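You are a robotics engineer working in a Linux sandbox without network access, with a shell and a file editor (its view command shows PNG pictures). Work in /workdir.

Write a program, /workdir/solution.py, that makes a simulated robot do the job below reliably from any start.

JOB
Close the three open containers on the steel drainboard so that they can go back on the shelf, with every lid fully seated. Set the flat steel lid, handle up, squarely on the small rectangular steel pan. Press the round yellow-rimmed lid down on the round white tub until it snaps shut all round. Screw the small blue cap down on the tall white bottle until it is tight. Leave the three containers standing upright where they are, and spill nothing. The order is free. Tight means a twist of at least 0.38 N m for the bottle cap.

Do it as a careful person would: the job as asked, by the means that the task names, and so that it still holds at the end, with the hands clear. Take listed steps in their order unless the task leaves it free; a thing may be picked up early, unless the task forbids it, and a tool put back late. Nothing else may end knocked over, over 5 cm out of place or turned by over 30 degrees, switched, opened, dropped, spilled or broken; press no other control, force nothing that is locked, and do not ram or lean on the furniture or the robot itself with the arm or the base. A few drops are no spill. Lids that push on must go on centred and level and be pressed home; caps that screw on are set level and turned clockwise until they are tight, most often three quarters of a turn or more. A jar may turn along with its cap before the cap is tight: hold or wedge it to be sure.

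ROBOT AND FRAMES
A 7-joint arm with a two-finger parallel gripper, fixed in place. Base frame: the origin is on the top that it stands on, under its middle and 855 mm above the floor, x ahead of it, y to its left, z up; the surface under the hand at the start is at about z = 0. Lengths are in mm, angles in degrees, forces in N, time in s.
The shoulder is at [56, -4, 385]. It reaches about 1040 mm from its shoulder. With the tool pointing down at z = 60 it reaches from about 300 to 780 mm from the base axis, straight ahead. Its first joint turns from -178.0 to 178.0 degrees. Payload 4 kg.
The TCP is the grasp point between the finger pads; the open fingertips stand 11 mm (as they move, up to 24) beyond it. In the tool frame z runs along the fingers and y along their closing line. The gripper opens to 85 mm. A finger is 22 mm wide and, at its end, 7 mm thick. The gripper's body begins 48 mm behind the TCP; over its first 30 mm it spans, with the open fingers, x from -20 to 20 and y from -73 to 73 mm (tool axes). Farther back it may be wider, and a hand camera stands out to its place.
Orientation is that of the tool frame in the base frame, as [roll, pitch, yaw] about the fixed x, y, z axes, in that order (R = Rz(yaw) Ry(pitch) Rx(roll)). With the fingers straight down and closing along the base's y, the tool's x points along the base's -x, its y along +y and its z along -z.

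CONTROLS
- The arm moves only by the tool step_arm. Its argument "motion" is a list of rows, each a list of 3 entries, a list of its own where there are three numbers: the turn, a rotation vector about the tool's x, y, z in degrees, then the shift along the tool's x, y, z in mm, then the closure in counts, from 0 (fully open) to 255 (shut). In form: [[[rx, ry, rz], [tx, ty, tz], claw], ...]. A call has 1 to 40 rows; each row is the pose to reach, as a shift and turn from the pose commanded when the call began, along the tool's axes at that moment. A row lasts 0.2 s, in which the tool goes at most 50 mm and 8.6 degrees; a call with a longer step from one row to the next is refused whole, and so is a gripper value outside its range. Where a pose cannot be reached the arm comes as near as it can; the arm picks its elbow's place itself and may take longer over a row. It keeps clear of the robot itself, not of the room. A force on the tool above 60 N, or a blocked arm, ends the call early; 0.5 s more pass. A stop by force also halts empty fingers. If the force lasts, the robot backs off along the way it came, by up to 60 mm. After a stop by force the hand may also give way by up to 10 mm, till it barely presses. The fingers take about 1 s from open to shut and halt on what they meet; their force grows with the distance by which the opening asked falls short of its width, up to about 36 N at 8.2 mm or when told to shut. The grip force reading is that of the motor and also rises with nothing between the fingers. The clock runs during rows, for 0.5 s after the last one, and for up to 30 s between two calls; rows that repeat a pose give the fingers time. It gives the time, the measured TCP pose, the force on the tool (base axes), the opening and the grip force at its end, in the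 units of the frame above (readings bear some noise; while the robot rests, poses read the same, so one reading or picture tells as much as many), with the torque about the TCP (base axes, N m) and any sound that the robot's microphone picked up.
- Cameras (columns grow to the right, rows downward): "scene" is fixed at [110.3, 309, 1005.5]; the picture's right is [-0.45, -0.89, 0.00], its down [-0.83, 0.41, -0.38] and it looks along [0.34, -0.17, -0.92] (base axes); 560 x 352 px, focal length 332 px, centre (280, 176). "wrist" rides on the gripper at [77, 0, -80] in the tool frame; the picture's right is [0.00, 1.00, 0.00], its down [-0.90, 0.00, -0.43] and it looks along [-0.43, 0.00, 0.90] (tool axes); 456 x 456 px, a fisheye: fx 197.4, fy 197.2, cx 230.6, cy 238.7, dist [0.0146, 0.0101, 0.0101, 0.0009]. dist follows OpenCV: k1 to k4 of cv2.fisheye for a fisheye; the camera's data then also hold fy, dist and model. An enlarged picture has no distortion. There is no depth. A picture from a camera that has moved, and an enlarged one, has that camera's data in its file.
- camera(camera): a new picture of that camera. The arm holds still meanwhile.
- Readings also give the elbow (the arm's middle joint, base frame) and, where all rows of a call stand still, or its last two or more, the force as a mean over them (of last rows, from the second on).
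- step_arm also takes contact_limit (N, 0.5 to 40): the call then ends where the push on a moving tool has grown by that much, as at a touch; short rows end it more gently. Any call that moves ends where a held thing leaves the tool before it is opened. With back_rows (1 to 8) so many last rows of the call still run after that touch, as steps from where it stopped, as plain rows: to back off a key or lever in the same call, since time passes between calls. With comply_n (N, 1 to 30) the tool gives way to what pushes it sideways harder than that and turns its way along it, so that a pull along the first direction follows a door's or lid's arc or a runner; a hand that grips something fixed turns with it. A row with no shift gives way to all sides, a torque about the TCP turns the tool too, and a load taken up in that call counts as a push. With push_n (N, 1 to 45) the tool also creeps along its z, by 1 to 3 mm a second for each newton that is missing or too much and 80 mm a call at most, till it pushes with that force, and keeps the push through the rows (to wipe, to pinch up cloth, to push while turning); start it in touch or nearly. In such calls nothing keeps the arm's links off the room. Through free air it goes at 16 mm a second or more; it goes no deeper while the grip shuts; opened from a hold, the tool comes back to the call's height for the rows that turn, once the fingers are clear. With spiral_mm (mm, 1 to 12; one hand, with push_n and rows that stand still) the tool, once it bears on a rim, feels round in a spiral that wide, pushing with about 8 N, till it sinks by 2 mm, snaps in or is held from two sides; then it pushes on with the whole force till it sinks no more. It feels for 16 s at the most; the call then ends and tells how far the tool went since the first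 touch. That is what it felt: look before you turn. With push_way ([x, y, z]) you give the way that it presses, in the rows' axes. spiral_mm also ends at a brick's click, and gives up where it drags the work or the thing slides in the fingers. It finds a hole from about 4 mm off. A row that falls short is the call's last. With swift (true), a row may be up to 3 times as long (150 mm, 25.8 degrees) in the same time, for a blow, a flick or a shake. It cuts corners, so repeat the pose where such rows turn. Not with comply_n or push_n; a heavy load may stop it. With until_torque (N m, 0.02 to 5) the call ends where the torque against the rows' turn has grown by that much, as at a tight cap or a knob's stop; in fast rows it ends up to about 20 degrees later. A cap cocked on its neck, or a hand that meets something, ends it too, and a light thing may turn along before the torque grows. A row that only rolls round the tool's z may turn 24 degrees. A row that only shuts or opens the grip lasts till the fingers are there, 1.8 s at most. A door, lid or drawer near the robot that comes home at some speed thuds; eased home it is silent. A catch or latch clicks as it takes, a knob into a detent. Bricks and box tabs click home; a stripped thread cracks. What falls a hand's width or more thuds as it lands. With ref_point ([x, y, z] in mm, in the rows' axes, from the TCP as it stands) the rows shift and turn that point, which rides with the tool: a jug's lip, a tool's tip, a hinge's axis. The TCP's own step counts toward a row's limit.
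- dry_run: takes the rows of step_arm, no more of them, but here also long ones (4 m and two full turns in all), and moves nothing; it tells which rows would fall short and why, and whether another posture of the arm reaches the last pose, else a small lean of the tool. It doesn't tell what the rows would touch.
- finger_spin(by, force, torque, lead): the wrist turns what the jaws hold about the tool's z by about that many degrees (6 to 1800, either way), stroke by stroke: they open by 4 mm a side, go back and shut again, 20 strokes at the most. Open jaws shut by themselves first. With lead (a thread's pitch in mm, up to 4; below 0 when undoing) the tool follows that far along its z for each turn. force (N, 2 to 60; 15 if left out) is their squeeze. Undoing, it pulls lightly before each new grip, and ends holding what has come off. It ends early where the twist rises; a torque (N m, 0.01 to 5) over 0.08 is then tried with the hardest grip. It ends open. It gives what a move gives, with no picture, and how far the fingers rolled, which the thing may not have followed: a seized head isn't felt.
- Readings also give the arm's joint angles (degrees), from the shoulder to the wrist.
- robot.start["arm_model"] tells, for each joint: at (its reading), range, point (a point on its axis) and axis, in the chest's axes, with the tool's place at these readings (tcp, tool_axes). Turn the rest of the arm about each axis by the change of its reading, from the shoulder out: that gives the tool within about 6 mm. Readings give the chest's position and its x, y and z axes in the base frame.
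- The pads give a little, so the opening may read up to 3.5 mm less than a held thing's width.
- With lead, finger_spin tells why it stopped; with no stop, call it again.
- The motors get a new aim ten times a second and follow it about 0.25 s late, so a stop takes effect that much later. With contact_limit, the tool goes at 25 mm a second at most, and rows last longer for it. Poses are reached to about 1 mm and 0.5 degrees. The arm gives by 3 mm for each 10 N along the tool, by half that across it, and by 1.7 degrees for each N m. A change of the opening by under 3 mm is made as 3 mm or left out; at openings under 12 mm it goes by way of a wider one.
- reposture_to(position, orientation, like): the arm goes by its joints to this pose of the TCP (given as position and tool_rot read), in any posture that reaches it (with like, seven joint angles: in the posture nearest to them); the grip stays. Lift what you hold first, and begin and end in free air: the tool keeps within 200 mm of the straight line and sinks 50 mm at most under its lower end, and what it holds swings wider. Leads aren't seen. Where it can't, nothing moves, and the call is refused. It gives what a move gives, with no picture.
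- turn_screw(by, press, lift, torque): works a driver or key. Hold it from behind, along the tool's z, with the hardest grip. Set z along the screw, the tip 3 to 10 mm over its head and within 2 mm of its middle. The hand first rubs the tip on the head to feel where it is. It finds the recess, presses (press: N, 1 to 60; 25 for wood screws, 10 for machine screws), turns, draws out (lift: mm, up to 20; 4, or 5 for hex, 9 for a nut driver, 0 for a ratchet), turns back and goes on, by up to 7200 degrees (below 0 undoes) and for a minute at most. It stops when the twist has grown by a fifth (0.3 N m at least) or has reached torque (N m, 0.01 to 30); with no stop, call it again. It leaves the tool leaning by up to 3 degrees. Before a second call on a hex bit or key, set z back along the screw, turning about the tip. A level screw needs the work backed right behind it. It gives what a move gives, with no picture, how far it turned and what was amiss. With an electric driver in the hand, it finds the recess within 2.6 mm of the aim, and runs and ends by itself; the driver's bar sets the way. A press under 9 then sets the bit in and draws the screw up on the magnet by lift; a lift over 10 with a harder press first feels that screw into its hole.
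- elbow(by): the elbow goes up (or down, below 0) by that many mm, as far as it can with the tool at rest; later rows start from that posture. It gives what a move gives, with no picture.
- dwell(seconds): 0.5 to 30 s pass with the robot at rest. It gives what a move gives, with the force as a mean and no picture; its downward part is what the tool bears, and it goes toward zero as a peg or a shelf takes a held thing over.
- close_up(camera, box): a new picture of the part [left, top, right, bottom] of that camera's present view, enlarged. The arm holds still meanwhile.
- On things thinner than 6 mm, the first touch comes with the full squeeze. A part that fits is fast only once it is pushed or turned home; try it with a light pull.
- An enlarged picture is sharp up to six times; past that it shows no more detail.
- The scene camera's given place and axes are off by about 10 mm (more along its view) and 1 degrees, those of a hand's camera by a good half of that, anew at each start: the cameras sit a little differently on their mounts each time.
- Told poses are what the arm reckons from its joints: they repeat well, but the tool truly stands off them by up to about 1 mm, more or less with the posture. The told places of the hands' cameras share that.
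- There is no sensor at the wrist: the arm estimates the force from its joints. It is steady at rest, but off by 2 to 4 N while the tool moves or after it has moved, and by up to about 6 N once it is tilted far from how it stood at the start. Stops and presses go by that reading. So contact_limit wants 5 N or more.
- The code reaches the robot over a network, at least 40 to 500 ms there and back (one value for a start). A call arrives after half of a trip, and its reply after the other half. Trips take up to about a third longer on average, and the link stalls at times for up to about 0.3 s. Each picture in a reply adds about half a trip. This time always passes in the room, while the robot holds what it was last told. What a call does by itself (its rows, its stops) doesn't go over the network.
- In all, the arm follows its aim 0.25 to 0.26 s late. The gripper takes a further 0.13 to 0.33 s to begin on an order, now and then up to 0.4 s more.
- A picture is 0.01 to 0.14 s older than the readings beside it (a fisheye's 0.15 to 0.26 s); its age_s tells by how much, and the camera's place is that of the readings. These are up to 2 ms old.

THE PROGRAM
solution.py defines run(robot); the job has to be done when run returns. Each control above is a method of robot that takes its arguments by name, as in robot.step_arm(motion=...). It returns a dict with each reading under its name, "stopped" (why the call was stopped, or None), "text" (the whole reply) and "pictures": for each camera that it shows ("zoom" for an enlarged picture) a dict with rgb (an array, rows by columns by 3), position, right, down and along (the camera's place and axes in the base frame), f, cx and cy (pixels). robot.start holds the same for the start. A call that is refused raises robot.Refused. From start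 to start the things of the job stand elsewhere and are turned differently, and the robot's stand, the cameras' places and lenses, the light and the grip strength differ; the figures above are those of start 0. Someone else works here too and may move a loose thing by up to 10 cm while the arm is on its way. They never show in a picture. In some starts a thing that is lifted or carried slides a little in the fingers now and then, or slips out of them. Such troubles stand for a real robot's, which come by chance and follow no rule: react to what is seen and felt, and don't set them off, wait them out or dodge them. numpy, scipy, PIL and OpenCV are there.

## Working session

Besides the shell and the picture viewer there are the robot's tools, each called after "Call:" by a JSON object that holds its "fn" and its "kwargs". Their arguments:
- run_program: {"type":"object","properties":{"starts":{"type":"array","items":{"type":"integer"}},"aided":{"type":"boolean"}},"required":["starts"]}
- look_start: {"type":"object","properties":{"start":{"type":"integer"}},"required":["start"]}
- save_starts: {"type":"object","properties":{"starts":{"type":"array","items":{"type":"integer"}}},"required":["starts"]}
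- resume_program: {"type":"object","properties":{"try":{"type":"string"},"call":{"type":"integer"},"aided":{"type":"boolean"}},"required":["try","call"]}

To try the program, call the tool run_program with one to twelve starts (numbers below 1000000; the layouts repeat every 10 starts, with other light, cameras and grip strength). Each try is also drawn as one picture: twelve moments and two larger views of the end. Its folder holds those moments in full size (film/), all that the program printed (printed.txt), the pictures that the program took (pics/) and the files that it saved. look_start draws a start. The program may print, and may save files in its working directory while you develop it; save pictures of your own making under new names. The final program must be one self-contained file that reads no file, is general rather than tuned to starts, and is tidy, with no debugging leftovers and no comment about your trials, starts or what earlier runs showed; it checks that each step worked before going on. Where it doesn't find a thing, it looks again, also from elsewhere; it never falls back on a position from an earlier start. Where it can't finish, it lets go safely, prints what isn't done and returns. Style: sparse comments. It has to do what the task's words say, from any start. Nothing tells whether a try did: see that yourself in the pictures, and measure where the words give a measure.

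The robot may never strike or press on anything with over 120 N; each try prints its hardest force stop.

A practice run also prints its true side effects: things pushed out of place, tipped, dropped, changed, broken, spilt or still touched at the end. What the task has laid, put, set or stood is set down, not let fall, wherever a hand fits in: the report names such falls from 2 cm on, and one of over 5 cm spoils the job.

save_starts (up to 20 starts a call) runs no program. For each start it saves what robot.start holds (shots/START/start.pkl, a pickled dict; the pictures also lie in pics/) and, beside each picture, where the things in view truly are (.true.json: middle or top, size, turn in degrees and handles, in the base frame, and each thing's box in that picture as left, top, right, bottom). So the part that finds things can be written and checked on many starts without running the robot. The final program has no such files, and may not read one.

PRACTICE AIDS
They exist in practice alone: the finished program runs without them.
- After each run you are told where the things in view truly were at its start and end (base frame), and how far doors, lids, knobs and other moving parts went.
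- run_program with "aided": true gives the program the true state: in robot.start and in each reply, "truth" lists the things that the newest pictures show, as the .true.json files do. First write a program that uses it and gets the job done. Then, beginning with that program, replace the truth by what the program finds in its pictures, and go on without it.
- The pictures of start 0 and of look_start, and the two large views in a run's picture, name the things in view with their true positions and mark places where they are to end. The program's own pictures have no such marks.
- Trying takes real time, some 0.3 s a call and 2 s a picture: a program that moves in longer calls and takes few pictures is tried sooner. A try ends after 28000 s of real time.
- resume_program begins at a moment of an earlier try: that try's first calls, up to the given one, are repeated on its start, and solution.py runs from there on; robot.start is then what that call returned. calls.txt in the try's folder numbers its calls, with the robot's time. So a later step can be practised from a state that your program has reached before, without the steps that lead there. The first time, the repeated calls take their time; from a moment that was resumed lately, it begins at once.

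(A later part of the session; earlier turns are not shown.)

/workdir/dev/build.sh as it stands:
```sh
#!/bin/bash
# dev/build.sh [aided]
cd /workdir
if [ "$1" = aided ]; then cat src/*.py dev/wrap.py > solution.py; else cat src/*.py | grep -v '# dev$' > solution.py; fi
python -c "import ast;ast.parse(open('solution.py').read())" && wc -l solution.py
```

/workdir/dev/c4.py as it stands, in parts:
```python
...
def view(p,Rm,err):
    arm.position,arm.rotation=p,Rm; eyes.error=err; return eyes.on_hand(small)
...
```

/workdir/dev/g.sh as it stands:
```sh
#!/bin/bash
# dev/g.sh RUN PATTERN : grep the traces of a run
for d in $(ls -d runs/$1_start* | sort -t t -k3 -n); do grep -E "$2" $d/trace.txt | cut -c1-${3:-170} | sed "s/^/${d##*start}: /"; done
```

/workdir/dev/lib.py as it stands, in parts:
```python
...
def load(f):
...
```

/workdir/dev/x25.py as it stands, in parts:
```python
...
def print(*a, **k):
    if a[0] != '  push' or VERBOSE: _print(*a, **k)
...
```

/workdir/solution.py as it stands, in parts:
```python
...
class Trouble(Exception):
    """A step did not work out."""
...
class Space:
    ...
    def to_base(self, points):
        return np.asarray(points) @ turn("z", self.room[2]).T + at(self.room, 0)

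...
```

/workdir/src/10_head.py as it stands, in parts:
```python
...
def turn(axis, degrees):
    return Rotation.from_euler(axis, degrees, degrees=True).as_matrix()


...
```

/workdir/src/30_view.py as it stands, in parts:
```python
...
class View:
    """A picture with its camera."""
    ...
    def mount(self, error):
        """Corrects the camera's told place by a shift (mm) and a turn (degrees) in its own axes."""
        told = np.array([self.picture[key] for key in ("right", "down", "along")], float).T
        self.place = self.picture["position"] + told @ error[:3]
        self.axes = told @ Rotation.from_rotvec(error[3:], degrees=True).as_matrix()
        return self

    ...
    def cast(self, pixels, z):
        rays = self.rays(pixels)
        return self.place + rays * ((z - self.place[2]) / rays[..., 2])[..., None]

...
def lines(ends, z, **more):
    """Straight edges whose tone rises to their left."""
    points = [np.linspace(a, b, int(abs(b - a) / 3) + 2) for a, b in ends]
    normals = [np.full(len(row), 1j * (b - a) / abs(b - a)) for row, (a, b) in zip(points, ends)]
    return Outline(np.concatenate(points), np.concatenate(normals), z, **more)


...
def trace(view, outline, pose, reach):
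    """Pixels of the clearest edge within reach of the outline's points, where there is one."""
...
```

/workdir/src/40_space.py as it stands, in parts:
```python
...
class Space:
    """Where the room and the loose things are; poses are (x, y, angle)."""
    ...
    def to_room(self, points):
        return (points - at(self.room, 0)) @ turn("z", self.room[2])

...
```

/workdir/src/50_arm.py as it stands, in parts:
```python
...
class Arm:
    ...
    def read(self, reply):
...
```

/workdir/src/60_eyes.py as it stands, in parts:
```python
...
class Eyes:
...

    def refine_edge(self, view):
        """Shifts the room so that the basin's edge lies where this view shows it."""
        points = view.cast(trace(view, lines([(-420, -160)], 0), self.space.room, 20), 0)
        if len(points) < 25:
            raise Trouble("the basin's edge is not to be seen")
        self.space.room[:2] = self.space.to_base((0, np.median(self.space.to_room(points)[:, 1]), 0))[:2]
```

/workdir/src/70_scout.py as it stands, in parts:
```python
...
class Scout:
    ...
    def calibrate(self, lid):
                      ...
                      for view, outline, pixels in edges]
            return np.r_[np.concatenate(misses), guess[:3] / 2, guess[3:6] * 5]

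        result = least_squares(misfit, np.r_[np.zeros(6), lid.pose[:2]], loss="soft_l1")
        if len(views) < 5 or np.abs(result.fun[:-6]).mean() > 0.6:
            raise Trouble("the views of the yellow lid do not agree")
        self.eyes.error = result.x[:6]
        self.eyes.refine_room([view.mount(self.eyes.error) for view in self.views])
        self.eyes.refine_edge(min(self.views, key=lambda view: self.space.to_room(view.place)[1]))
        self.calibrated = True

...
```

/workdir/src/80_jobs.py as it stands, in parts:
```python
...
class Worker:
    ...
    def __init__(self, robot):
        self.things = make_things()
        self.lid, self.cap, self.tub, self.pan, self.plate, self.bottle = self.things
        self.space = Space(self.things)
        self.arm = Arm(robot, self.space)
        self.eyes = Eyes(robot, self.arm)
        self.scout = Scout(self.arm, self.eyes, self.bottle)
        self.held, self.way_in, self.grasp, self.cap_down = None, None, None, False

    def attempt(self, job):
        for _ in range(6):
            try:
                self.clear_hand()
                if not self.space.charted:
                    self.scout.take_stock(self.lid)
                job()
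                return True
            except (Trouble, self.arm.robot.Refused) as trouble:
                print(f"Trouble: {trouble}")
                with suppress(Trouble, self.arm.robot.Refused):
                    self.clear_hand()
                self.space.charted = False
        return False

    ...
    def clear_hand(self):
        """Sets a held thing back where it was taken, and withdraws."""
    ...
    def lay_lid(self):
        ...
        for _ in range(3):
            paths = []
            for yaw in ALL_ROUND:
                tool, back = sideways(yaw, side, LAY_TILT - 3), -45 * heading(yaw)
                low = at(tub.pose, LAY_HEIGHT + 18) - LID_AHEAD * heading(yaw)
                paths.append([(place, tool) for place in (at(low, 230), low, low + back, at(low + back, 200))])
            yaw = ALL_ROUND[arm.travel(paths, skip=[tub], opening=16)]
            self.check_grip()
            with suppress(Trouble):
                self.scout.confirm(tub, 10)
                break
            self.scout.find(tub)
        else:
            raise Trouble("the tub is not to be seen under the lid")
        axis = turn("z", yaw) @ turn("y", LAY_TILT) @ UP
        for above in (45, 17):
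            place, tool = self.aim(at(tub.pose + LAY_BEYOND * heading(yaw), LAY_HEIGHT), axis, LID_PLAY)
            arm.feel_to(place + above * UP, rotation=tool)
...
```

Call:
{"fn": "run_program", "kwargs": {"starts": [1019,1022,1061,41,34,50,53,55,56,57,58,59], "aided": true}}

```text
start 1019: the program ran to its end; ended at 764 s after 478 calls; force stops 0; side effects: none; picture: runs/064_start1019/film.png
truly, at the start (base frame, mm): steel pan lid middle [385.0, 153.0, 18.0], turned 69.0 degrees; sixth size steel pan middle [559.0, -30.0, 33.0], turned 20.0 degrees; soda crystals tub middle [383.0, -192.0, 54.0], turned 167.0 degrees; pot detergent bottle middle [291.0, -390.0, 119.0], turned -92.0 degrees
truly, at the end (base frame, mm): steel pan lid middle [558.0, -29.0, 83.0], turned 20.0 degrees; sixth size steel pan middle [559.0, -30.0, 33.0], turned 20.0 degrees; soda crystals tub middle [382.0, -193.0, 54.0], turned 168.0 degrees; pot detergent bottle middle [293.0, -389.0, 119.0], turned -108.0 degrees; bottle cap middle [293.0, -389.0, 232.0], turned -131.0 degrees; lid middle [382.0, -193.0, 107.0], turned -124.0 degrees; left mixer hot tap middle [180.0, -647.0, 158.0], turned to 0.0 degrees (shut 0.0, open 120.0); left swing spout middle [100.0, -640.0, 201.0], turned to -38.0 degrees (shut -70.0, open 70.0)
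truly, parts that move: left swing spout turns from -70 (shut) to 70 (open) degrees: -38 at the start, -38 to -38 on the way, -38 at the end; left mixer hot tap turns from 0 (shut) to 120 (open) degrees: 0 at the start, 0 to 0 on the way, 0 at the end; left mixer cold tap turns from 0 (shut) to 120 (open) degrees: 0 at the start, 0 to 0 on the way, 0 at the end
the arm was stopped: stopped in row 6: the held thi | All three containers are closed. | calls 478 time 763.7 cpu 66

start 1022: the program ran to its end; ended at 803 s after 494 calls; force stops 0; side effects: none; picture: runs/064_start1022/film.png
truly, at the start (base frame, mm): steel pan lid middle [244.0, 455.0, 18.0], turned -101.0 degrees; sixth size steel pan middle [564.0, 412.0, 33.0], turned 114.0 degrees; soda crystals tub middle [445.0, 181.0, 54.0], turned 57.0 degrees; pot detergent bottle middle [581.0, 68.0, 119.0], turned -91.0 degrees; left swing spout middle [573.0, -332.0, 201.0], turned to -38.0 degrees (shut -70.0, open 70.0); left mixer hot tap middle [635.0, -280.0, 158.0], turned to 0.0 degrees (shut 0.0, open 120.0)
truly, at the end (base frame, mm): steel pan lid middle [564.0, 410.0, 83.0], turned -67.0 degrees; sixth size steel pan middle [564.0, 412.0, 33.0], turned 114.0 degrees; soda crystals tub middle [445.0, 177.0, 54.0], turned 59.0 degrees; pot detergent bottle middle [582.0, 69.0, 119.0], turned -99.0 degrees; bottle cap middle [582.0, 69.0, 232.0], turned 3.0 degrees; lid middle [445.0, 177.0, 106.0], turned -74.0 degrees; left mixer hot tap middle [635.0, -280.0, 158.0], turned to 0.0 degrees (shut 0.0, open 120.0); left swing spout middle [573.0, -332.0, 201.0], turned to -38.0 degrees (shut -70.0, open 70.0)
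truly, parts that move: left swing spout turns from -70 (shut) to 70 (open) degrees: -38 at the start, -38 to -38 on the way, -38 at the end; left mixer hot tap turns from 0 (shut) to 120 (open) degrees: 0 at the start, 0 to 0 on the way, 0 at the end; left mixer cold tap turns from 0 (shut) to 120 (open) degrees: 0 at the start, 0 to 0 on the way, 0 at the end
the blue cap is out of place between the fingers | All three containers are closed. | calls 494 time 802.8 cpu 75

start 1061: the program ran to its end; ended at 654 s after 402 calls; force stops 0; side effects: none; picture: runs/064_start1061/film.png
truly, at the start (base frame, mm): steel pan lid middle [184.0, 315.0, 18.0], turned -96.0 degrees; sixth size steel pan middle [520.0, 347.0, 33.0], turned 23.0 degrees; soda crystals tub middle [597.0, 137.0, 54.0], turned 22.0 degrees; pot detergent bottle middle [346.0, 81.0, 119.0], turned -157.0 degrees
truly, at the end (base frame, mm): steel pan lid middle [518.0, 346.0, 83.0], turned 23.0 degrees; sixth size steel pan middle [520.0, 347.0, 33.0], turned 23.0 degrees; soda crystals tub middle [599.0, 135.0, 54.0], turned 23.0 degrees; pot detergent bottle middle [344.0, 81.0, 119.0], turned -175.0 degrees; bottle cap middle [344.0, 81.0, 232.0], turned -47.0 degrees; lid middle [599.0, 135.0, 107.0], turned -90.0 degrees
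truly, parts that move: left swing spout turns from -70 (shut) to 70 (open) degrees: -38 at the start, -38 to -38 on the way, -38 at the end; left mixer hot tap turns from 0 (shut) to 120 (open) degrees: 0 at the start, 0 to 0 on the way, 0 at the end; left mixer cold tap turns from 0 (shut) to 120 (open) degrees: 0 at the start, 0 to 0 on the way, 0 at the end
All three containers are closed. | calls 402 time 653.4 cpu 58

start 41: the program ran to its end; ended at 713 s after 434 calls; force stops 0; side effects: none; picture: runs/064_start41/film.png
truly, at the start (base frame, mm): steel pan lid middle [184.0, 315.0, 18.0], turned -96.0 degrees; sixth size steel pan middle [520.0, 347.0, 33.0], turned 23.0 degrees; soda crystals tub middle [597.0, 137.0, 54.0], turned 22.0 degrees; pot detergent bottle middle [346.0, 81.0, 119.0], turned -157.0 degrees; bottle cap middle [280.0, 180.0, 9.0], turned -90.0 degrees
truly, at the end (base frame, mm): steel pan lid middle [520.0, 347.0, 83.0], turned 23.0 degrees; sixth size steel pan middle [520.0, 347.0, 33.0], turned 23.0 degrees; soda crystals tub middle [597.0, 137.0, 54.0], turned 22.0 degrees; pot detergent bottle middle [347.0, 80.0, 119.0], turned -172.0 degrees; bottle cap middle [347.0, 80.0, 232.0], turned -27.0 degrees; lid middle [597.0, 137.0, 106.0], turned -91.0 degrees
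truly, parts that move: left swing spout turns from -70 (shut) to 70 (open) degrees: -38 at the start, -38 to -38 on the way, -38 at the end; left mixer hot tap turns from 0 (shut) to 120 (open) degrees: 0 at the start, 0 to 0 on the way, 0 at the end
All three containers are closed. | calls 433 time 713.2 cpu 65

start 34: the program ran to its end; ended at 734 s after 447 calls; force stops 0; side effects: none; picture: runs/064_start34/film.png
truly, at the start (base frame, mm): steel pan lid middle [180.0, 363.0, 18.0], turned 3.0 degrees; sixth size steel pan middle [450.0, 437.0, 33.0], turned -117.0 degrees; soda crystals tub middle [418.0, 172.0, 54.0], turned -2.0 degrees; pot detergent bottle middle [550.0, 43.0, 119.0], turned -61.0 degrees; left swing spout middle [573.0, -332.0, 201.0], turned to -38.0 degrees (shut -70.0, open 70.0); left mixer hot tap middle [635.0, -280.0, 158.0], turned to 0.0 degrees (shut 0.0, open 120.0); lid middle [400.0, 9.0, 5.0], turned -90.0 degrees
truly, at the end (base frame, mm): steel pan lid middle [449.0, 437.0, 83.0], turned -116.0 degrees; sixth size steel pan middle [450.0, 437.0, 33.0], turned -117.0 degrees; soda crystals tub middle [418.0, 168.0, 54.0], turned -1.0 degrees; pot detergent bottle middle [547.0, 45.0, 119.0], turned -80.0 degrees; bottle cap middle [547.0, 45.0, 232.0], turned -136.0 degrees; lid middle [418.0, 168.0, 107.0], turned -73.0 degrees; left mixer hot tap middle [635.0, -280.0, 158.0], turned to 0.0 degrees (shut 0.0, open 120.0); left swing spout middle [573.0, -332.0, 201.0], turned to -38.0 degrees (shut -70.0, open 70.0)
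truly, parts that move: left swing spout turns from -70 (shut) to 70 (open) degrees: -38 at the start, -38 to -38 on the way, -38 at the end; left mixer hot tap turns from 0 (shut) to 120 (open) degrees: 0 at the start, 0 to 0 on the way, 0 at the end
All three containers are closed. | calls 446 time 733.4 cpu 65

start 50: the program ran to its end; ended at 718 s after 425 calls; force stops 0; side effects: none; picture: runs/064_start50/film.png
truly, at the start (base frame, mm): steel pan lid middle [305.0, 373.0, 18.0], turned -171.0 degrees; sixth size steel pan middle [574.0, 312.0, 33.0], turned -85.0 degrees; soda crystals tub middle [386.0, 177.0, 54.0], turned 112.0 degrees; pot detergent bottle middle [591.0, 80.0, 119.0], turned -173.0 degrees
truly, at the end (base frame, mm): steel pan lid middle [574.0, 310.0, 83.0], turned -85.0 degrees; sixth size steel pan middle [574.0, 312.0, 33.0], turned -85.0 degrees; soda crystals tub middle [297.0, 136.0, 54.0], turned 107.0 degrees; pot detergent bottle middle [593.0, 84.0, 119.0], turned 168.0 degrees; bottle cap middle [593.0, 84.0, 232.0], turned -25.0 degrees; lid middle [298.0, 136.0, 107.0], turned -44.0 degrees; left mixer hot tap middle [635.0, -280.0, 158.0], turned to 0.0 degrees (shut 0.0, open 120.0)
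truly, parts that move: left swing spout turns from -70 (shut) to 70 (open) degrees: -38 at the start, -38 to -38 on the way, -38 at the end; left mixer hot tap turns from 0 (shut) to 120 (open) degrees: 0 at the start, 0 to 0 on the way, 0 at the end; left mixer cold tap turns from 0 (shut) to 120 (open) degrees: 0 at the start, 0 to 0 on the way, 0 at the end
All three containers are closed. | calls 425 time 718.0 cpu 63

start 53: the program ran to its end; ended at 708 s after 421 calls; force stops 0; side effects: none; picture: runs/064_start53/film.png
truly, at the start (base frame, mm): steel pan lid middle [197.0, 435.0, 18.0], turned -126.0 degrees; sixth size steel pan middle [535.0, 425.0, 33.0], turned 176.0 degrees; soda crystals tub middle [428.0, 129.0, 54.0], turned 135.0 degrees; pot detergent bottle middle [558.0, -62.0, 119.0], turned -177.0 degrees
truly, at the end (base frame, mm): steel pan lid middle [534.0, 425.0, 83.0], turned 176.0 degrees; sixth size steel pan middle [535.0, 425.0, 33.0], turned 176.0 degrees; soda crystals tub middle [427.0, 125.0, 54.0], turned 134.0 degrees; pot detergent bottle middle [560.0, -62.0, 119.0], turned 171.0 degrees; bottle cap middle [560.0, -62.0, 232.0], turned -96.0 degrees; left mixer hot tap middle [635.0, -280.0, 158.0], turned to 0.0 degrees (shut 0.0, open 120.0); lid middle [427.0, 125.0, 106.0], turned -73.0 degrees; left swing spout middle [573.0, -332.0, 201.0], turned to -38.0 degrees (shut -70.0, open 70.0)
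truly, parts that move: left swing spout turns from -70 (shut) to 70 (open) degrees: -38 at the start, -38 to -38 on the way, -38 at the end; left mixer hot tap turns from 0 (shut) to 120 (open) degrees: 0 at the start, 0 to 0 on the way, 0 at the end; left mixer cold tap turns from 0 (shut) to 120 (open) degrees: 0 at the start, 0 to 0 on the way, 0 at the end
All three containers are closed. | calls 420 time 708.2 cpu 65

start 55: the program ran to its end; ended at 792 s after 454 calls; force stops 0; side effects: none; picture: runs/064_start55/film.png
truly, at the start (base frame, mm): steel pan lid middle [205.0, 372.0, 18.0], turned 6.0 degrees; sixth size steel pan middle [433.0, 446.0, 33.0], turned 170.0 degrees; soda crystals tub middle [551.0, 271.0, 54.0], turned -6.0 degrees; pot detergent bottle middle [569.0, 41.0, 119.0], turned 168.0 degrees; left swing spout middle [573.0, -332.0, 201.0], turned to -38.0 degrees (shut -70.0, open 70.0)
truly, at the end (base frame, mm): steel pan lid middle [433.0, 447.0, 83.0], turned 170.0 degrees; sixth size steel pan middle [433.0, 446.0, 33.0], turned 170.0 degrees; soda crystals tub middle [550.0, 272.0, 54.0], turned -6.0 degrees; pot detergent bottle middle [569.0, 40.0, 119.0], turned 157.0 degrees; bottle cap middle [569.0, 40.0, 232.0], turned -78.0 degrees; lid middle [550.0, 272.0, 107.0], turned -148.0 degrees; left mixer hot tap middle [635.0, -280.0, 158.0], turned to 0.0 degrees (shut 0.0, open 120.0); left swing spout middle [573.0, -332.0, 201.0], turned to -38.0 degrees (shut -70.0, open 70.0)
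truly, parts that move: left swing spout turns from -70 (shut) to 70 (open) degrees: -38 at the start, -38 to -38 on the way, -38 at the end; left mixer hot tap turns from 0 (shut) to 120 (open) degrees: 0 at the start, 0 to 0 on the way, 0 at the end
All three containers are closed. | calls 453 time 792.0 cpu 65

start 56: the program ran to its end; ended at 977 s after 521 calls; force stops 0; side effects: none; picture: runs/064_start56/film.png
truly, at the start (base frame, mm): steel pan lid middle [121.0, 349.0, 18.0], turned 54.0 degrees; sixth size steel pan middle [543.0, 432.0, 33.0], turned -29.0 degrees; soda crystals tub middle [394.0, 219.0, 54.0], turned -178.0 degrees; pot detergent bottle middle [544.0, 170.0, 119.0], turned 141.0 degrees
truly, at the end (base frame, mm): steel pan lid middle [543.0, 432.0, 83.0], turned 151.0 degrees; sixth size steel pan middle [543.0, 432.0, 33.0], turned -29.0 degrees; soda crystals tub middle [395.0, 213.0, 54.0], turned -175.0 degrees; pot detergent bottle middle [543.0, 174.0, 119.0], turned 129.0 degrees; bottle cap middle [543.0, 174.0, 232.0], turned -51.0 degrees; lid middle [395.0, 213.0, 107.0], turned -60.0 degrees
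truly, parts that move: left swing spout turns from -70 (shut) to 70 (open) degrees: -38 at the start, -38 to -38 on the way, -38 at the end; left mixer hot tap turns from 0 (shut) to 120 (open) degrees: 0 at the start, 0 to 0 on the way, 0 at the end
the steel lid is no longer in its place | All three containers are closed. | calls 521 time 976.2 cpu 68

start 57: the program ran to its end; ended at 880 s after 486 calls; force stops 0; side effects: none; picture: runs/064_start57/film.png
truly, at the start (base frame, mm): steel pan lid middle [197.0, 383.0, 18.0], turned 98.0 degrees; sixth size steel pan middle [499.0, 377.0, 33.0], turned -83.0 degrees; soda crystals tub middle [519.0, 202.0, 54.0], turned 87.0 degrees; pot detergent bottle middle [543.0, 38.0, 119.0], turned 51.0 degrees; bottle cap middle [230.0, 230.0, 9.0], turned -90.0 degrees
truly, at the end (base frame, mm): steel pan lid middle [500.0, 377.0, 83.0], turned 97.0 degrees; sixth size steel pan middle [499.0, 377.0, 33.0], turned -83.0 degrees; soda crystals tub middle [518.0, 203.0, 54.0], turned 86.0 degrees; pot detergent bottle middle [541.0, 41.0, 119.0], turned 34.0 degrees; bottle cap middle [541.0, 41.0, 232.0], turned -34.0 degrees; lid middle [518.0, 203.0, 106.0], turned -172.0 degrees; left mixer hot tap middle [585.0, -280.0, 158.0], turned to 0.0 degrees (shut 0.0, open 120.0); left swing spout middle [523.0, -332.0, 201.0], turned to -38.0 degrees (shut -70.0, open 70.0)
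truly, parts that move: left swing spout turns from -70 (shut) to 70 (open) degrees: -38 at the start, -38 to -38 on the way, -38 at the end; left mixer hot tap turns from 0 (shut) to 120 (open) degrees: 0 at the start, 0 to 0 on the way, 0 at the end
the steel lid is no longer in its place | All three containers are closed. | calls 485 time 879.5 cpu 75

start 58: the program ran to its end; ended at 710 s after 414 calls; force stops 0; side effects: none; picture: runs/064_start58/film.png
truly, at the start (base frame, mm): steel pan lid middle [391.0, 233.0, 18.0], turned 10.0 degrees; sixth size steel pan middle [633.0, -90.0, 33.0], turned 130.0 degrees; soda crystals tub middle [457.0, -180.0, 54.0], turned -111.0 degrees; pot detergent bottle middle [374.0, -366.0, 119.0], turned 30.0 degrees; bottle cap middle [325.0, 0.0, 9.0], turned -135.0 degrees; lid middle [265.0, -293.0, 5.0], turned -135.0 degrees
truly, at the end (base frame, mm): steel pan lid middle [632.0, -90.0, 83.0], turned -49.0 degrees; sixth size steel pan middle [633.0, -90.0, 33.0], turned 130.0 degrees; soda crystals tub middle [454.0, -182.0, 54.0], turned -111.0 degrees; pot detergent bottle middle [380.0, -369.0, 119.0], turned 9.0 degrees; bottle cap middle [380.0, -369.0, 232.0], turned -91.0 degrees; lid middle [454.0, -182.0, 106.0], turned -119.0 degrees; left mixer hot tap middle [216.0, -612.0, 158.0], turned to 0.0 degrees (shut 0.0, open 120.0); left swing spout middle [136.0, -605.0, 201.0], turned to -38.0 degrees (shut -70.0, open 70.0)
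truly, parts that move: left swing spout turns from -70 (shut) to 70 (open) degrees: -38 at the start, -38 to -38 on the way, -38 at the end; left mixer hot tap turns from 0 (shut) to 120 (open) degrees: 0 at the start, 0 to 0 on the way, 0 at the end
All three containers are closed. | calls 414 time 709.5 cpu 64

start 59: the program ran to its end; ended at 966 s after 514 calls; force stops 1, the hardest at 64 N; side effects: none; picture: runs/064_start59/film.png
truly, at the start (base frame, mm): steel pan lid middle [385.0, 153.0, 18.0], turned 69.0 degrees; sixth size steel pan middle [559.0, -30.0, 33.0], turned 20.0 degrees; soda crystals tub middle [383.0, -192.0, 54.0], turned 167.0 degrees; pot detergent bottle middle [291.0, -390.0, 119.0], turned -92.0 degrees
truly, at the end (base frame, mm): steel pan lid middle [560.0, -29.0, 83.0], turned 20.0 degrees; sixth size steel pan middle [559.0, -30.0, 33.0], turned 20.0 degrees; soda crystals tub middle [382.0, -185.0, 54.0], turned 167.0 degrees; pot detergent bottle middle [293.0, -391.0, 119.0], turned -111.0 degrees; bottle cap middle [293.0, -391.0, 232.0], turned -140.0 degrees; lid middle [382.0, -185.0, 106.0], turned 122.0 degrees; left mixer hot tap middle [180.0, -647.0, 158.0], turned to 0.0 degrees (shut 0.0, open 120.0); left swing spout middle [100.0, -640.0, 201.0], turned to -38.0 degrees (shut -70.0, open 70.0)
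truly, parts that move: left swing spout turns from -70 (shut) to 70 (open) degrees: -38 at the start, -38 to -38 on the way, -38 at the end; left mixer hot tap turns from 0 (shut) to 120 (open) degrees: 0 at the start, 0 to 0 on the way, 0 at the end
the basin's edge is not to be seen | All three containers are closed. | calls 514 time 965.8 cpu 96
```

```bash
cd /workdir
dev/g.sh 064 '== tighten|== run_cap' 200 | awk '{print $1,$3,$5,$NF}' | paste - - | awk '{print $1,$3,$7,$4-$8}'; dev/g.sh 064 'Trouble|FAIL|refused|posture off|thud|60 N|!! moved|strayed' 190; dev/g.sh 064 '^swung' 100
```

```text
34: 250 269 14
41: 249 263 8
50: 244 261 9
53: 249 264 5
55: 246 262 3
56: 250 264 8
57: 251 269 12
58: 244 265 9
59: 250 270 15
1019: 251 264 12
1022: 250 263 2
1061: 247 269 9
34:   [10] refused reposture_to it found no way there; nothing moved [79.44024005843335, 19.258368031890956, 9.433732996373877, 89.66583202216022, 22.967330383536012, 72.92703849310962, 82.35036
34:   !! moved soda crystals tub [418.0, 172.0, 54.0] [417.0, 167.0, 54.0]
34:   !! moved pot detergent bottle [550.0, 42.0, 119.0] [547.0, 45.0, 119.0]
41:   [42] refused reposture_to it found no way there; nothing moved [86.74125372712969, 11.282684473107164, 55.39197796333945, 107.60588749970081, -15.06119527558564, 75.65672770211283, -133.02
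41:   bottle strayed?
41:   bottle strayed?
50:   !! moved soda crystals tub [386.0, 177.0, 54.0] [295.0, 143.0, 54.0]
50:   [82] t158 sight tub r30 FAIL sc 0.11 sh 0.31 err [119.   22.8   0. ] z 54.0 tilt 0 cam 237
50:   bottle strayed?
50:   !! moved soda crystals tub [295.0, 143.0, 54.0] [297.0, 140.0, 54.0]
50:   !! moved soda crystals tub [297.0, 140.0, 54.0] [297.0, 136.0, 54.0]
53:   [10] posture off 14 [ 77.6   0.1  14.7 118.3  31.   88.4 -27.1] [ 92.   -0.2  29.1 118.7  31.2  88.4 -27.3]
53:   !! moved soda crystals tub [428.0, 129.0, 54.0] [427.0, 125.0, 54.0]
53:   [389] posture off 9 [ -93.7   -0.9 -102.8  112.9   52.8   71.6  -95.4] [-85.9  -2.  -93.9 112.7  51.7  70.7 -94.4]
53:   [389] refused reposture_to it found no way there; nothing moved [-115.74291344209338, -28.812265080378662, -111.14163683969122, 111.34221494536999, 53.314457794773396, 63.654459018679475, 
55:   [8] posture off 31 [-123.3  -59.   -40.    81.9    0.2   82.7  106.5] [-105.7  -39.9  -64.4   81.2   31.    91.    76.2]
55:   !! moved soda crystals tub [551.0, 271.0, 54.0] [548.0, 270.0, 54.0]
55:   !! moved pot detergent bottle [568.0, 40.0, 119.0] [571.0, 39.0, 119.0]
55:   [420] refused reposture_to it found no way there; nothing moved [-97.33878738821622, -7.481913930627677, -85.04224032741884, 111.44276308127668, 55.35076558661226, 53.325347568494344, -118
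55:   [421] posture off 25 [ -97.3   -7.5  -85.   111.4   55.4   53.3 -118.1] [ -72.5    0.3  -69.4  111.7   63.4   62.8 -125.2]
56:   [10] posture off 11 [ 85.5   2.7  25.7  91.2  25.9  84.  -21.7] [ 95.1   2.8  36.2  91.4  25.2  83.7 -20.8]
56:   bottle strayed?
56:   !! moved soda crystals tub [394.0, 219.0, 54.0] [394.0, 213.0, 54.0]
56: Trouble: the steel lid is no longer in its place
56:   [348] t663 sight steel lid r30 FAIL sc 0.18 sh 0.40 err [-27.   19.9   0.1] z 18.0 tilt 0 cam 164
57:   [90] posture off 9 [ 12.8   3.5  -4.6 118.2 -16.4  50.3  56. ] [ 21.7   3.1   4.6 118.6 -17.   50.2  56.7]
57:   bottle strayed?
57:   bottle strayed?
57:   bottle strayed?
57:   [222] refused reposture_to it found no way there; nothing moved [78.01930600815615, 24.42404376662422, 82.68792177262935, 129.13755436002495, 69.65298002172972, 75.62881358450184, 156.7745
57:   [223] posture off 66 [ 78.   24.4  82.7 129.1  69.7  75.6 156.8] [144.5 -14.2 124.5 128.7  77.3 115.1 143.6]
57:   [314] t591 sight steel lid r12 FAIL sc 0.05 sh 0.29 err [-46.   -1.3  -7.4] z 18.0 tilt 0 cam 60
57: Trouble: the steel lid is no longer in its place
57:   [343] t642 sight steel lid r30 FAIL sc 0.18 sh 0.37 err [-67.4  -8.5   0.1] z 18.0 tilt 0 cam 163
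58:   [14] posture off 10 [-109.1    2.4 -128.3  112.4   22.5   71.8   95.8] [ -99.5    2.8 -119.8  112.3   23.    72.2   94.6]
58:   bottle strayed?
58:   bottle strayed?
58:   !! moved soda crystals tub [457.0, -180.0, 54.0] [453.0, -182.0, 54.0]
58:   !! moved pot detergent bottle [374.0, -367.0, 119.0] [379.0, -371.0, 119.0]
59: Trouble: the basin's edge is not to be seen
59:   bottle strayed?
59:   !! moved soda crystals tub [383.0, -192.0, 54.0] [382.0, -185.0, 54.0]
59:   bottle strayed?
59:   !! moved pot detergent bottle [291.0, -394.0, 119.0] [293.0, -391.0, 119.0]
1019:   [23] posture off 9 [-35.6   1.3   1.4 116.9   7.2  65.5  11.6] [-26.6   1.2  10.4 117.    7.1  65.7  11.7]
1019:   [30] posture off 10 [-71.5  -0.6  17.3 117.7 -13.5  62.7 -75.9] [-81.2  -0.4   7.3 117.5 -13.4  62.7 -75.9]
1019:   bottle strayed?
1019: Trouble: the arm was stopped: stopped in row 6: the held thing left the tool; the commanded pose is now the measured one
1022:   !! moved soda crystals tub [445.0, 181.0, 54.0] [445.0, 177.0, 54.0]
1022:   bottle strayed?
1022: Trouble: the blue cap is out of place between the fingers
1061:   bottle strayed?
1061:   !! moved soda crystals tub [597.0, 137.0, 54.0] [596.0, 134.0, 54.0]
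1061:   !! moved soda crystals tub [596.0, 134.0, 54.0] [599.0, 135.0, 54.0]
34: swung [ 0.6  3.3 47.9] 0.08 35.5 None
34: swung [-1.8 -1.5 48.8] 0.01 35.9 None
34: swung [2.3 3.  5.2] 0.11 35.9 None
34: swung [-7.2 -1.1 47.8] -0.3 28.9 None
34: swung [-5.6 -1.2 47.8] 0.05 32.9 None
41: swung [ 0.2  2.3 51. ] -0.01 35.5 None
41: swung [ 2.2 -0.7 50.9] -0.12 34.7 None
41: swung [ 3.6 -2.5 52. ] -0.06 28.5 None
41: swung [ 5.1 -0.3 49.1] 0.06 29.6 None
50: swung [-2.  -0.2 49.1] -0.12 35.6 None
50: swung [-3.3 -1.3 47.6] -0.06 34.7 None
50: swung [-3.9 -2.  47.3] 0.01 33.5 None
50: swung [-3.7 -1.8 41.8] -0.05 32.9 None
50: swung [-4.5  0.  39.8] -0.1 32.9 None
53: swung [-2.4  3.3 51.2] -0.16 36.0 None
53: swung [-0.2 -1.5 50.7] 0.31 36.7 None
53: swung [ 0.2 -3.  45.9] 0.07 44.0 None
53: swung [-4.4  0.3 44.3] 0.02 32.5 None
55: swung [-1.8  0.1 49.8] 0.09 35.6 None
55: swung [-3.3 -1.6 49. ] 0.02 36.4 None
55: swung [ 0.8 -0.6  4.4] 0.18 34.8 None
55: swung [-3.2 -2.2 45.3] -0.18 35.2 None
55: swung [-2.9 -4.9 43.8] -0.13 35.2 None
56: swung [-1.1 -0.5 48.9] -0.02 36.0 None
56: swung [-0.4 -1.4 51.6] -0.1 29.5 None
56: swung [ 1.9  4.  48.3] -0.04 28.4 None
56: swung [ 0.7 -3.1 47.6] -0.9 35.6 None
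57: swung [-2.3  0.6 52.8] -0.01 35.5 None
57: swung [-2.2 -0.6 51.3] -0.3 36.8 None
57: swung [-4.8 -1.5 49.6] 0.02 37.2 None
57: swung [-4.3  0.  42.1] -0.07 37.5 None
58: swung [ 1.6 -0.7 49.2] 0.08 34.9 None
58: swung [-1.1 -1.2 46.1] 0.13 35.3 None
58: swung [-1.3  2.4 45.6] 0.0 36.0 None
58: swung [-2.   4.6 47.1] 0.16 35.6 None
59: swung [ 1.2 -3.1 49.5] -0.31 35.2 None
59: swung [ 2.2 -2.1 57.5] 0.07 35.6 None
59: swung [0.9 0.2 1.6] 0.1 34.8 stopped in row 1: the force on the tool passed its limit at 64 N (the r
59: swung [-0.5 -1.8 51.3] -0.09 36.0 None
59: swung [ 0.  -1.3 48.6] 0.02 38.4 None
1019: swung [-1.   0.8 49.1] -0.07 35.9 None
1019: swung [-0.4  5.6 50.4] 0.08 28.9 None
1019: swung [-1.7  5.2 47.9] -0.23 35.9 None
1019: swung [-1.4  3.2 44.2] -0.2 35.5 None
1022: swung [-0.5 -0.3 50.6] -0.26 35.1 None
1022: swung [ 0.2 -0.2 51.5] 0.13 36.0 None
1022: swung [-2.1  0.6 48.9] -0.13 33.3 None
1022: swung [-3.4  0.5 46. ] 0.14 31.5 None
1061: swung [ 1.5 -2.4 49.4] -0.2 35.6 None
1061: swung [ 2.3 -1.1 51.8] -0.22 36.1 None
1061: swung [ 1.2 -1.7 53.8] -0.08 36.1 None
1061: swung [ 0.4 -3.4 54. ] -0.17 34.7 None
```

```bash
cd /workdir && head -50 runs/064_start59/trace.txt | cut -c1-220; grep -B6 -A14 'Trouble' runs/064_start1022/trace.txt | cut -c1-200; grep -B6 -A14 'Trouble' runs/064_start1019/trace.txt | cut -c1-200
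```

```text
[0] t0 take_stock
[7] t17 survey
  search {'yellow lid': (6, None), 'blue cap': (3, None), 'tub': (4, None), 'pan': (6, None), 'steel lid': (4, None), 'bottle': (7, None)} [ 275.4 -562.4  -45.5]
  [55] t124 sight bottle r30 ok sc 0.59 sh 1.00 err [-4.8 -0.9  0. ] z 119.0 tilt 0 cam 298
[55] t124 calibrate
Trouble: the basin's edge is not to be seen
[92] t185 take_stock
[99] t206 survey
  search {'yellow lid': (2, None), 'blue cap': (3, None), 'tub': (1, None), 'pan': (7, None), 'steel lid': (2, None), 'bottle': (3, None)} [ 285.4 -568.4  -43.5]
  [146] t314 sight bottle r30 ok sc 0.59 sh 0.98 err [ 0.8  4.6 -0. ] z 119.0 tilt 0 cam 298
[146] t314 calibrate
  cal [-6.   7.5 -2.   0.7  0.9 -0.1]
  search {'yellow lid': (1, None), 'blue cap': (2, None), 'tub': (1, None), 'pan': (6, None), 'steel lid': (2, None)} [ 283.4 -560.4  -45. ]
  [190] t386 sight tub r30 ok sc 0.52 sh 0.91 err [0.4 1.4 0. ] z 54.0 tilt 0 cam 237
  [194] t390 sight pan r30 ok sc 0.42 sh 0.84 err [-1.   1.1 -1. ] z 33.0 tilt 0 cam 245
  [199] t400 sight blue cap r30 ok sc 0.61 sh 1.00 err [-0.5  0.8 -0. ] z 9.0 tilt 0 cam 288
  [205] t409 sight yellow lid r30 ok sc 0.60 sh 1.00 err [ 0.5  1.  -0. ] z 5.0 tilt 0 cam 290
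  [210] t417 sight steel lid r30 ok sc 0.44 sh 0.95 err [ 0.7  0.6 -0. ] z 18.0 tilt 0 cam 164
  [215] t424 sight tub r30 ok sc 0.55 sh 0.96 err [ 1.3 -0.3  0. ] z 54.0 tilt 0 cam 237
[215] t424 slide_lid_over_edge
  [221] t435 sight yellow lid r30 ok sc 0.60 sh 1.00 err [ 1.6 -0.1 -0. ] z 5.0 tilt 0 cam 150
  [229] t447 sight yellow lid r12 ok sc 0.53 sh 0.83 err [ 2.2 -0.9 -0. ] z 5.0 tilt 0 cam 46
  [239] t468 sight yellow lid r30 ok sc 0.50 sh 0.83 err [ 0.7  0.5 -0. ] z 5.0 tilt 0 cam 150
  [244] t474 sight yellow lid r30 ok sc 0.60 sh 1.00 err [ 1.   0.8 -0. ] z 5.0 tilt 0 cam 149
  [252] t486 sight yellow lid r12 ok sc 0.53 sh 0.88 err [ 1.6  0.5 -0. ] z 5.0 tilt 0 cam 46
  [260] t501 sight yellow lid r30 ok sc 0.60 sh 1.00 err [ 0.8  1.2 -0. ] z 5.0 tilt 0 cam 150
  bottle strayed?
  [267] t510 sight bottle r30 ok sc 0.60 sh 0.86 err [0.9 1.8 0. ] z 119.0 tilt 0 cam 298
  [272] t518 sight yellow lid r30 ok sc 0.60 sh 1.00 err [ 1.1  0.7 -0. ] z 5.0 tilt 0 cam 150
[273] t518 pinch_lid
  [283] t537 sight yellow lid r12 ok sc 0.55 sh 0.65 err [-1.6  2.5 -0. ] z 5.0 tilt 0 cam 170
[294] t563 lay_lid
  [304] t583 sight tub r12 ok sc 0.39 sh 0.87 err [ 4.1 -3.   0. ] z 54.0 tilt 0 cam 229
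  [305] in hand yellow lid: shift [-4.2 -0.7  3.3] tilt 10 true 11 err [-3.3 -2.3  2.8] w 9.2
  [307] in hand yellow lid: shift [-4.6 -0.3  4.8] tilt 11 true 12 err [-3.2 -1.9  4.3] w 9.2
  !! moved soda crystals tub [383.0, -192.0, 54.0] [382.0, -185.0, 54.0]
  == laid [  0.   0. 107.] tilt 0 tub moved [-7. -1.  0.]
[316] t603 press_lid
  [323] t615 sight yellow lid r30 ok sc 0.60 sh 1.00 err [-1.7 -0.7  0. ] z 107.0 tilt 0 cam 251
  bottle strayed?
  [331] t627 sight bottle r30 ok sc 0.59 sh 0.82 err [-0.8  1.7  0. ] z 119.0 tilt 0 cam 298
  [334] t632 sight yellow lid r30 ok sc 0.60 sh 1.00 err [-1.6  1.1  0. ] z 107.0 tilt 0 cam 250
slope [0.1 0.1 0. ]
  [354] step_arm ['heard: snap'] None [380.9, -184.7, 135.1] 0.0
  press [ 380.8 -184.2  137.1] [ 0.1 -0.5 -2. ] [-5.6  2.7 31.4]
  press [ 423.  -183.8  135.9] [ -1.4   1.  -14. ] [ 0.2  0.  -0.5] [-4.7  1.  29.1]
  press [ 359.4 -147.1  135.8] [ -1.4   1.  -14. ] [-0.1  0.  -0.7] [-4.5  1.6 35.3]
  press [ 359.7 -220.3  135.8] [ -1.4   1.  -14. ] [-0.2  0.  -0.5] [-2.8  0.9 32. ]
tub True [111.  110.7 110.9]
  [381] t731 sight pan r30 ok sc 0.44 sh 0.90 err [-1.3  0.1 -0.8] z 33.0 tilt 0 cam 246
  [327] t548 sight bottle r30 ok sc 0.58 sh 0.97 err [-0.2  0.1  0. ] z 119.0 tilt 0 cam 298
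[327] t548 take_cap
  [333] t559 sight blue cap r30 ok sc 0.61 sh 1.00 err [ 0.2 -0.5 -0. ] z 9.0 tilt 0 cam 128
  [339] t567 sight blue cap r12 ok sc 0.57 sh 0.73 err [ 1.2 -0.6  0. ] z 9.0 tilt 0 cam 56
[345] t576 set_cap
  [352] t586 sight bottle r30 ok sc 0.57 sh 0.97 err [ 0.2  0.  -0. ] z 119.0 tilt 0 cam 299
Trouble: the blue cap is out of place between the fingers
[368] t615 take_stock
  [374] t625 sight bottle r30 ok sc 0.58 sh 0.97 err [0.1 0.1 0. ] z 119.0 tilt 0 cam 298
  [379] t630 sight yellow lid r30 ok sc 0.60 sh 1.00 err [ 0.5 -0.3 -0. ] z 106.0 tilt 0 cam 251
  [384] t638 sight steel lid r30 ok sc 0.35 sh 0.76 err [ 0.3 -0.   0.2] z 83.0 tilt 0 cam 229
  [391] t648 sight blue cap r30 ok sc 0.61 sh 1.00 err [0.3 0.3 0. ] z 9.0 tilt 0 cam 128
  [397] t656 sight bottle r30 ok sc 0.57 sh 0.96 err [-0.2 -0.1  0. ] z 119.0 tilt 0 cam 298
[397] t656 take_cap
  [404] t668 sight blue cap r30 ok sc 0.61 sh 1.00 err [0.4 0.2 0. ] z 9.0 tilt 0 cam 128
  [410] t675 sight blue cap r12 ok sc 0.57 sh 0.77 err [0.8 0.3 0. ] z 9.0 tilt 0 cam 55
[417] t686 set_cap
  [424] t696 sight bottle r30 ok sc 0.58 sh 0.97 err [-0.1  0.3  0. ] z 119.0 tilt 0 cam 298
  [426] in hand blue cap: shift [-0.3  0.1 -5.7] tilt 0 true 1 err [ 0.1  0.7 -0.1] w 44.4
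set True [ 1.2 -0.5  0.5]
  == set_cap: turned 0 cap [582.0, 68.0, 235.0] tilt 0 bottle [582.0, 68.0] yaw -91.0
tub True [111.2 111.1 111.2]
  [274] t461 sight pan r30 ok sc 0.45 sh 0.88 err [-1.   0.7 -0.6] z 33.0 tilt 0 cam 245
[274] t461 take_plate
  [279] t468 sight steel lid r30 ok sc 0.46 sh 0.97 err [-0.2 -0.6  0.3] z 18.0 tilt 0 cam 164
  [284] t476 sight steel lid r12 ok sc 0.23 sh 0.73 err [-0.9 -0.9  0.1] z 18.0 tilt 0 cam 61
  [291] step_arm [] stopped in row 6: the held thing left the tool; the commanded pose is now the measured one [384.2, 152.2, 124.3] 0.0
Trouble: the arm was stopped: stopped in row 6: the held thing left the tool; the commanded pose is now the measured one
[295] t493 take_stock
  [301] t502 sight bottle r30 ok sc 0.59 sh 1.00 err [ 0.4  0.2 -0. ] z 119.0 tilt 0 cam 298
  [304] t505 sight yellow lid r30 ok sc 0.60 sh 1.00 err [-0.6 -0.5 -0. ] z 107.0 tilt 0 cam 251
  [308] t510 sight pan r30 ok sc 0.46 sh 0.94 err [-0.6  0.7 -0.6] z 33.0 tilt 0 cam 245
  [314] t520 sight blue cap r30 ok sc 0.61 sh 1.00 err [ 0.1 -0.4 -0. ] z 9.0 tilt 0 cam 188
  [319] t526 sight steel lid r30 ok sc 0.43 sh 0.98 err [ 0.3 -0.2  0.5] z 18.0 tilt 0 cam 164
  [323] t531 sight pan r30 ok sc 0.45 sh 0.93 err [-0.4  0.4 -0.6] z 33.0 tilt 0 cam 245
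[323] t531 take_plate
  [329] t540 sight steel lid r30 ok sc 0.45 sh 0.96 err [ 0.2 -0.3  0.4] z 18.0 tilt 0 cam 163
  [334] t548 sight steel lid r12 ok sc 0.21 sh 0.77 err [-0.2 -0.9  0.3] z 18.0 tilt 0 cam 60
  [347] t567 sight pan r30 ok sc 0.24 sh 0.52 err [-1.4  1.6 -0.6] z 33.0 tilt 0 cam 185
  roll 0 true 2
[349] t570 set_plate
  [356] t586 sight steel lid r30 ok sc 0.40 sh 0.83 err [ 0.2  0.1 -0.4] z 83.0 tilt 0 cam 228
```

```bash
cd /workdir && cat dev/lib.py | head -40; cat > dev/r7.py <<'E'
import sys, pickle, glob
exec(open('/workdir/dev/lib.py').read())
rooms = [np.r_[(turn('z', a) @ [-x, -y, 0])[:2], a] for x, y, a in ((-648, 146, 0), (-648, 196, 0), (-598, 146, 0), (-598, 146, -45), (-598, 196, -45))]
for d in sys.argv[1:]:
    log = pickle.load(open(d + '/log.pkl', 'rb'))
    S = [e for e in log if e['reach'] == 'search']
    err = S[-1]['error']
    for e in S[:2] if d.endswith('59') else S[1:2]:
        sp = Space([]); sp.room = min(rooms, key=lambda r: np.linalg.norm((r - e['room']) * (1, 1, 5))); out = []
        for pic, vis in e['views']:
            v = View(pic).mount(err); v.visible = vis.astype(np.float32)
            pts = v.cast(trace(v, lines([(-420, -160)], 0), sp.room, 20), 0)
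            y = sp.to_room(pts)[:, 1]
            out.append(f"{sp.to_room(v.place)[1]:4.0f}:{len(pts):3d} {np.median(y) if len(y) else 0:5.1f}/{np.median(np.abs(y - np.median(y))) if len(y) else 0:3.1f}")
        print(d[-9:], ' | '.join(out), np.round(e['room'] - sp.room, 1))
E
python dev/r7.py runs/064_start*
```

```text
import glob, pickle, json, time, sys
from PIL import Image
for _f in sorted(glob.glob('/workdir/src/*.py')):
    exec(compile(open(_f).read(), _f, 'exec'))
def loadpic(f):
    p = json.load(open(f.replace('.png', '.json')))
    for k in ('position','right','down','along','dist'):
        if k in p: p[k] = np.array(p[k], float)
    p['rgb'] = np.array(Image.open(f).convert('RGB')); return p
def shot(s): return pickle.load(open(f'/workdir/shots/{s}/start.pkl', 'rb'))
def shot_truth(s):
    T = {}
    for c in ('wrist', 'scene'):
        for t in json.load(open(f'/workdir/shots/{s}/pics/000_{c}.true.json'))['things']: T[t['name']] = t
    return T
FR = {l: (-648, 146, 0) for l in range(7)}; FR[1] = (-648, 196, 0); FR[7] = (-598, 146, 0); FR[8] = (-598, 146, -45); FR[9] = (-598, 196, -45)
def true_room(s):
    x, y, a = FR[s % 10]; o = turn('z', a) @ [-x, -y, 0]; return np.array([o[0], o[1], a])
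np.set_printoptions(precision=2, suppress=True, linewidth=170)
DATA = sorted([f for f in glob.glob('/workdir/runs/019_*/log.pkl') + glob.glob('/workdir/runs/020_*/log.pkl') if '019_start6/' not in f], key=lambda f: int(f.split('start')[1].split('/')[0]))
def load(f):
    d = pickle.load(open(f, 'rb')); s = int(f.split('start')[1].split('/')[0])
    class R: start = dict(d['start'], pictures=dict(wrist=d['log'][0]['pic']))
    arm = Arm(R, Space([])); eyes = Eyes(R, arm)
    try: eyes.error = pickle.load(open('/workdir/dev/cal.pkl', 'rb'))[s]
    except Exception: pass
    L = {e['tag']: e for e in d['log']}
    def view(tag, masked=True):
        e = L[tag]; arm.joints, arm.width, arm.position, arm.rotation = e['joints'], e['width'], e['position'], e['rotation']
        return eyes.view(e['pic'], 'scene' if tag.endswith('scene') else 'wrist') if masked else eyes.on_hand(e['pic'])
    return s, L, view, eyes
start1019  555: 67  -1.0/1.0 |  340: 79  -1.5/2.8 |   29: 83   0.2/0.4 |   58: 18  -5.3/8.5 |  299:  0   0.0/0.0 |  518:  0   0.0/0.0 [ 3.7 -3.4  0. ]
start1022  555: 88  -3.4/1.2 |  287: 88  -0.8/0.7 |   16: 83  -0.4/0.8 |   50:  5   3.0/0.0 |  291:  0   0.0/0.0 |  510:  0   0.0/0.0 [ 3.  -3.2 -0.5]
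start1061  564: 78  -3.9/1.4 |  296: 88  -2.2/0.8 |   28: 84   0.2/0.6 |   55: 15 -14.0/5.2 |  296:  0   0.0/0.0 |  516:  0   0.0/0.0 [5.9 2.9 0.5]
4_start34  559: 88  -4.0/1.0 |  293: 88  -2.8/0.6 |   25: 83   0.2/0.8 |   47: 10 -15.2/4.8 |  287:  0   0.0/0.0 |  507:  0   0.0/0.0 [1.5 3.1 0.5]
4_start41  549: 77  -3.2/1.0 |  284: 88  -2.4/0.8 |   20: 85   0.8/0.8 |   46: 44   2.9/0.5 |  287:  0   0.0/0.0 |  507:  0   0.0/0.0 [4.  3.6 0.5]
4_start50  554: 88  -5.8/1.1 |  289: 88  -4.0/0.8 |   24: 88  -0.6/0.8 |   54: 10 -16.6/2.3 |  293:  0   0.0/0.0 |  514:  0   0.0/0.0 [4.9 1.7 0.5]
4_start53  553: 88  -1.8/1.0 |  287: 88  -2.2/0.8 |   21: 80  -0.2/0.8 |   48: 31   0.6/0.4 |  289: 44  -2.0/0.2 |  508:  0   0.0/0.0 [ 3.  -3.  -0.5]
4_start55  546: 88  -3.0/1.0 |  284: 88  -2.4/0.8 |   24: 83   0.2/0.8 |   63: 30   2.0/0.5 |  304:  0   0.0/0.0 |  524:  0   0.0/0.0 [ 4.9 -2.7 -0.5]
4_start56  552: 88  -3.2/0.8 |  285: 88  -0.9/0.6 |   20: 83   0.7/0.8 |   49: 54   2.7/0.3 |  289:  0   0.0/0.0 |  509:  0   0.0/0.0 [ 5.9 -2.2 -0.5]
4_start57  558: 88  -2.2/1.0 |  294: 88  -1.4/0.6 |   29: 83  -0.0/0.8 |   55:  9 -17.4/0.2 |  295:  0   0.0/0.0 |  514:  0   0.0/0.0 [ 5. -0.  0.]
4_start58  559: 71  -0.4/1.0 |  293: 73   0.4/0.8 |   28: 84   2.4/0.8 |   57:  5 -13.4/0.2 |  297:  0   0.0/0.0 |  516:  0   0.0/0.0 [ 1.2 -1.8 -0.5]
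4_start59  549: 70   1.9/1.0 |  285: 84  -2.6/0.8 |   47: 88  -0.2/0.9 |   57:  9 -17.4/2.0 |  297:  0   0.0/0.0 |  516:  0   0.0/0.0 [-8.8 -1.  -0.5]
4_start59  538: 74   2.2/1.0 |  274: 88  -2.8/0.6 |   35: 85   0.2/0.8 |   49: 18   1.1/0.7 |  289:  0   0.0/0.0 |  510:  0   0.0/0.0 [ 1.2 -7.   1.5]
```

```bash
cd /workdir && python - <<'E'
s=open('src/60_eyes.py').read()
a=s.index("    def refine_edge(self, view):")
s=s[:a]+'''    def refine_edge(self, views):
        """Shifts the room so that the basin's edge lies where a near and clear view shows it."""
        space = self.space
        edges = {view: view.cast(trace(view, lines([(-420, -160)], 0), space.room, 20), 0) for view in views}
        points = edges[max(views, key=lambda view: len(edges[view]) - space.to_room(view.place)[1] / 10)]
        if len(points) < 25:
            raise Trouble("the basin's edge is not to be seen")
        space.room[:2] = space.to_base((0, np.median(space.to_room(points)[:, 1]), 0))[:2]


'''
open('src/60_eyes.py','w').write(s)
s=open('src/70_scout.py').read()
s=s.replace("self.eyes.refine_edge(min(self.views, key=lambda view: self.space.to_room(view.place)[1]))","self.eyes.refine_edge(self.views)")
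open('src/70_scout.py','w').write(s)
s=open('src/80_jobs.py').read()
s=s.replace("""        self.held, self.way_in, self.grasp, self.cap_down = None, None, None, False
""","""        self.held, self.way_in, self.grasp, self.cap_down = None, None, None, False
        self.setbacks = (Trouble, ValueError, robot.Refused)
""")
s=s.replace("except (Trouble, self.arm.robot.Refused) as trouble:","except self.setbacks as trouble:").replace("with suppress(Trouble, self.arm.robot.Refused):","with suppress(*self.setbacks):")
s=s.replace("    with suppress(Trouble):\n        worker.clear_hand()","    with suppress(*worker.setbacks):\n        worker.clear_hand()")
open('src/80_jobs.py','w').write(s)
E
dev/build.sh; python -m pyflakes solution.py 2>&1 | head; awk 'length>120' solution.py | wc -l; awk 'length>125 {print FILENAME": "FNR": "length}' solution.py; python - <<'E'
import ast,re,collections
src=open('/workdir/solution.py').read(); t=ast.parse(src)
names=collections.Counter(re.findall(r'[A-Za-z_][A-Za-z_0-9]*',src))
for n in ast.walk(t):
    if isinstance(n,(ast.FunctionDef,ast.ClassDef)) and names[n.name]<2: print('unused def',n.name)
    if isinstance(n,ast.Name) and isinstance(n.ctx,ast.Store) and names[n.id]<2: print('unused name',n.id,n.lineno)
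    if isinstance(n,ast.Attribute) and isinstance(n.ctx,ast.Store) and names[n.attr]<2: print('unused attr',n.attr,n.lineno)
    if isinstance(n,ast.FunctionDef):
        st={x.id for x in ast.walk(n) if isinstance(x,ast.Name) and isinstance(x.ctx,ast.Store)}|{a.arg for a in n.args.args}
        ld={x.id for x in ast.walk(n) if isinstance(x,ast.Name) and isinstance(x.ctx,ast.Load)}
        if st-ld-{'_','self'}: print('unused local',n.name,st-ld-{'_','self'})
E
```

```text
1477 solution.py
python3.13: No module named pyflakes
11
solution.py: 1133: 129
solution.py: 1310: 149
solution.py: 1429: 134
unused def run
```

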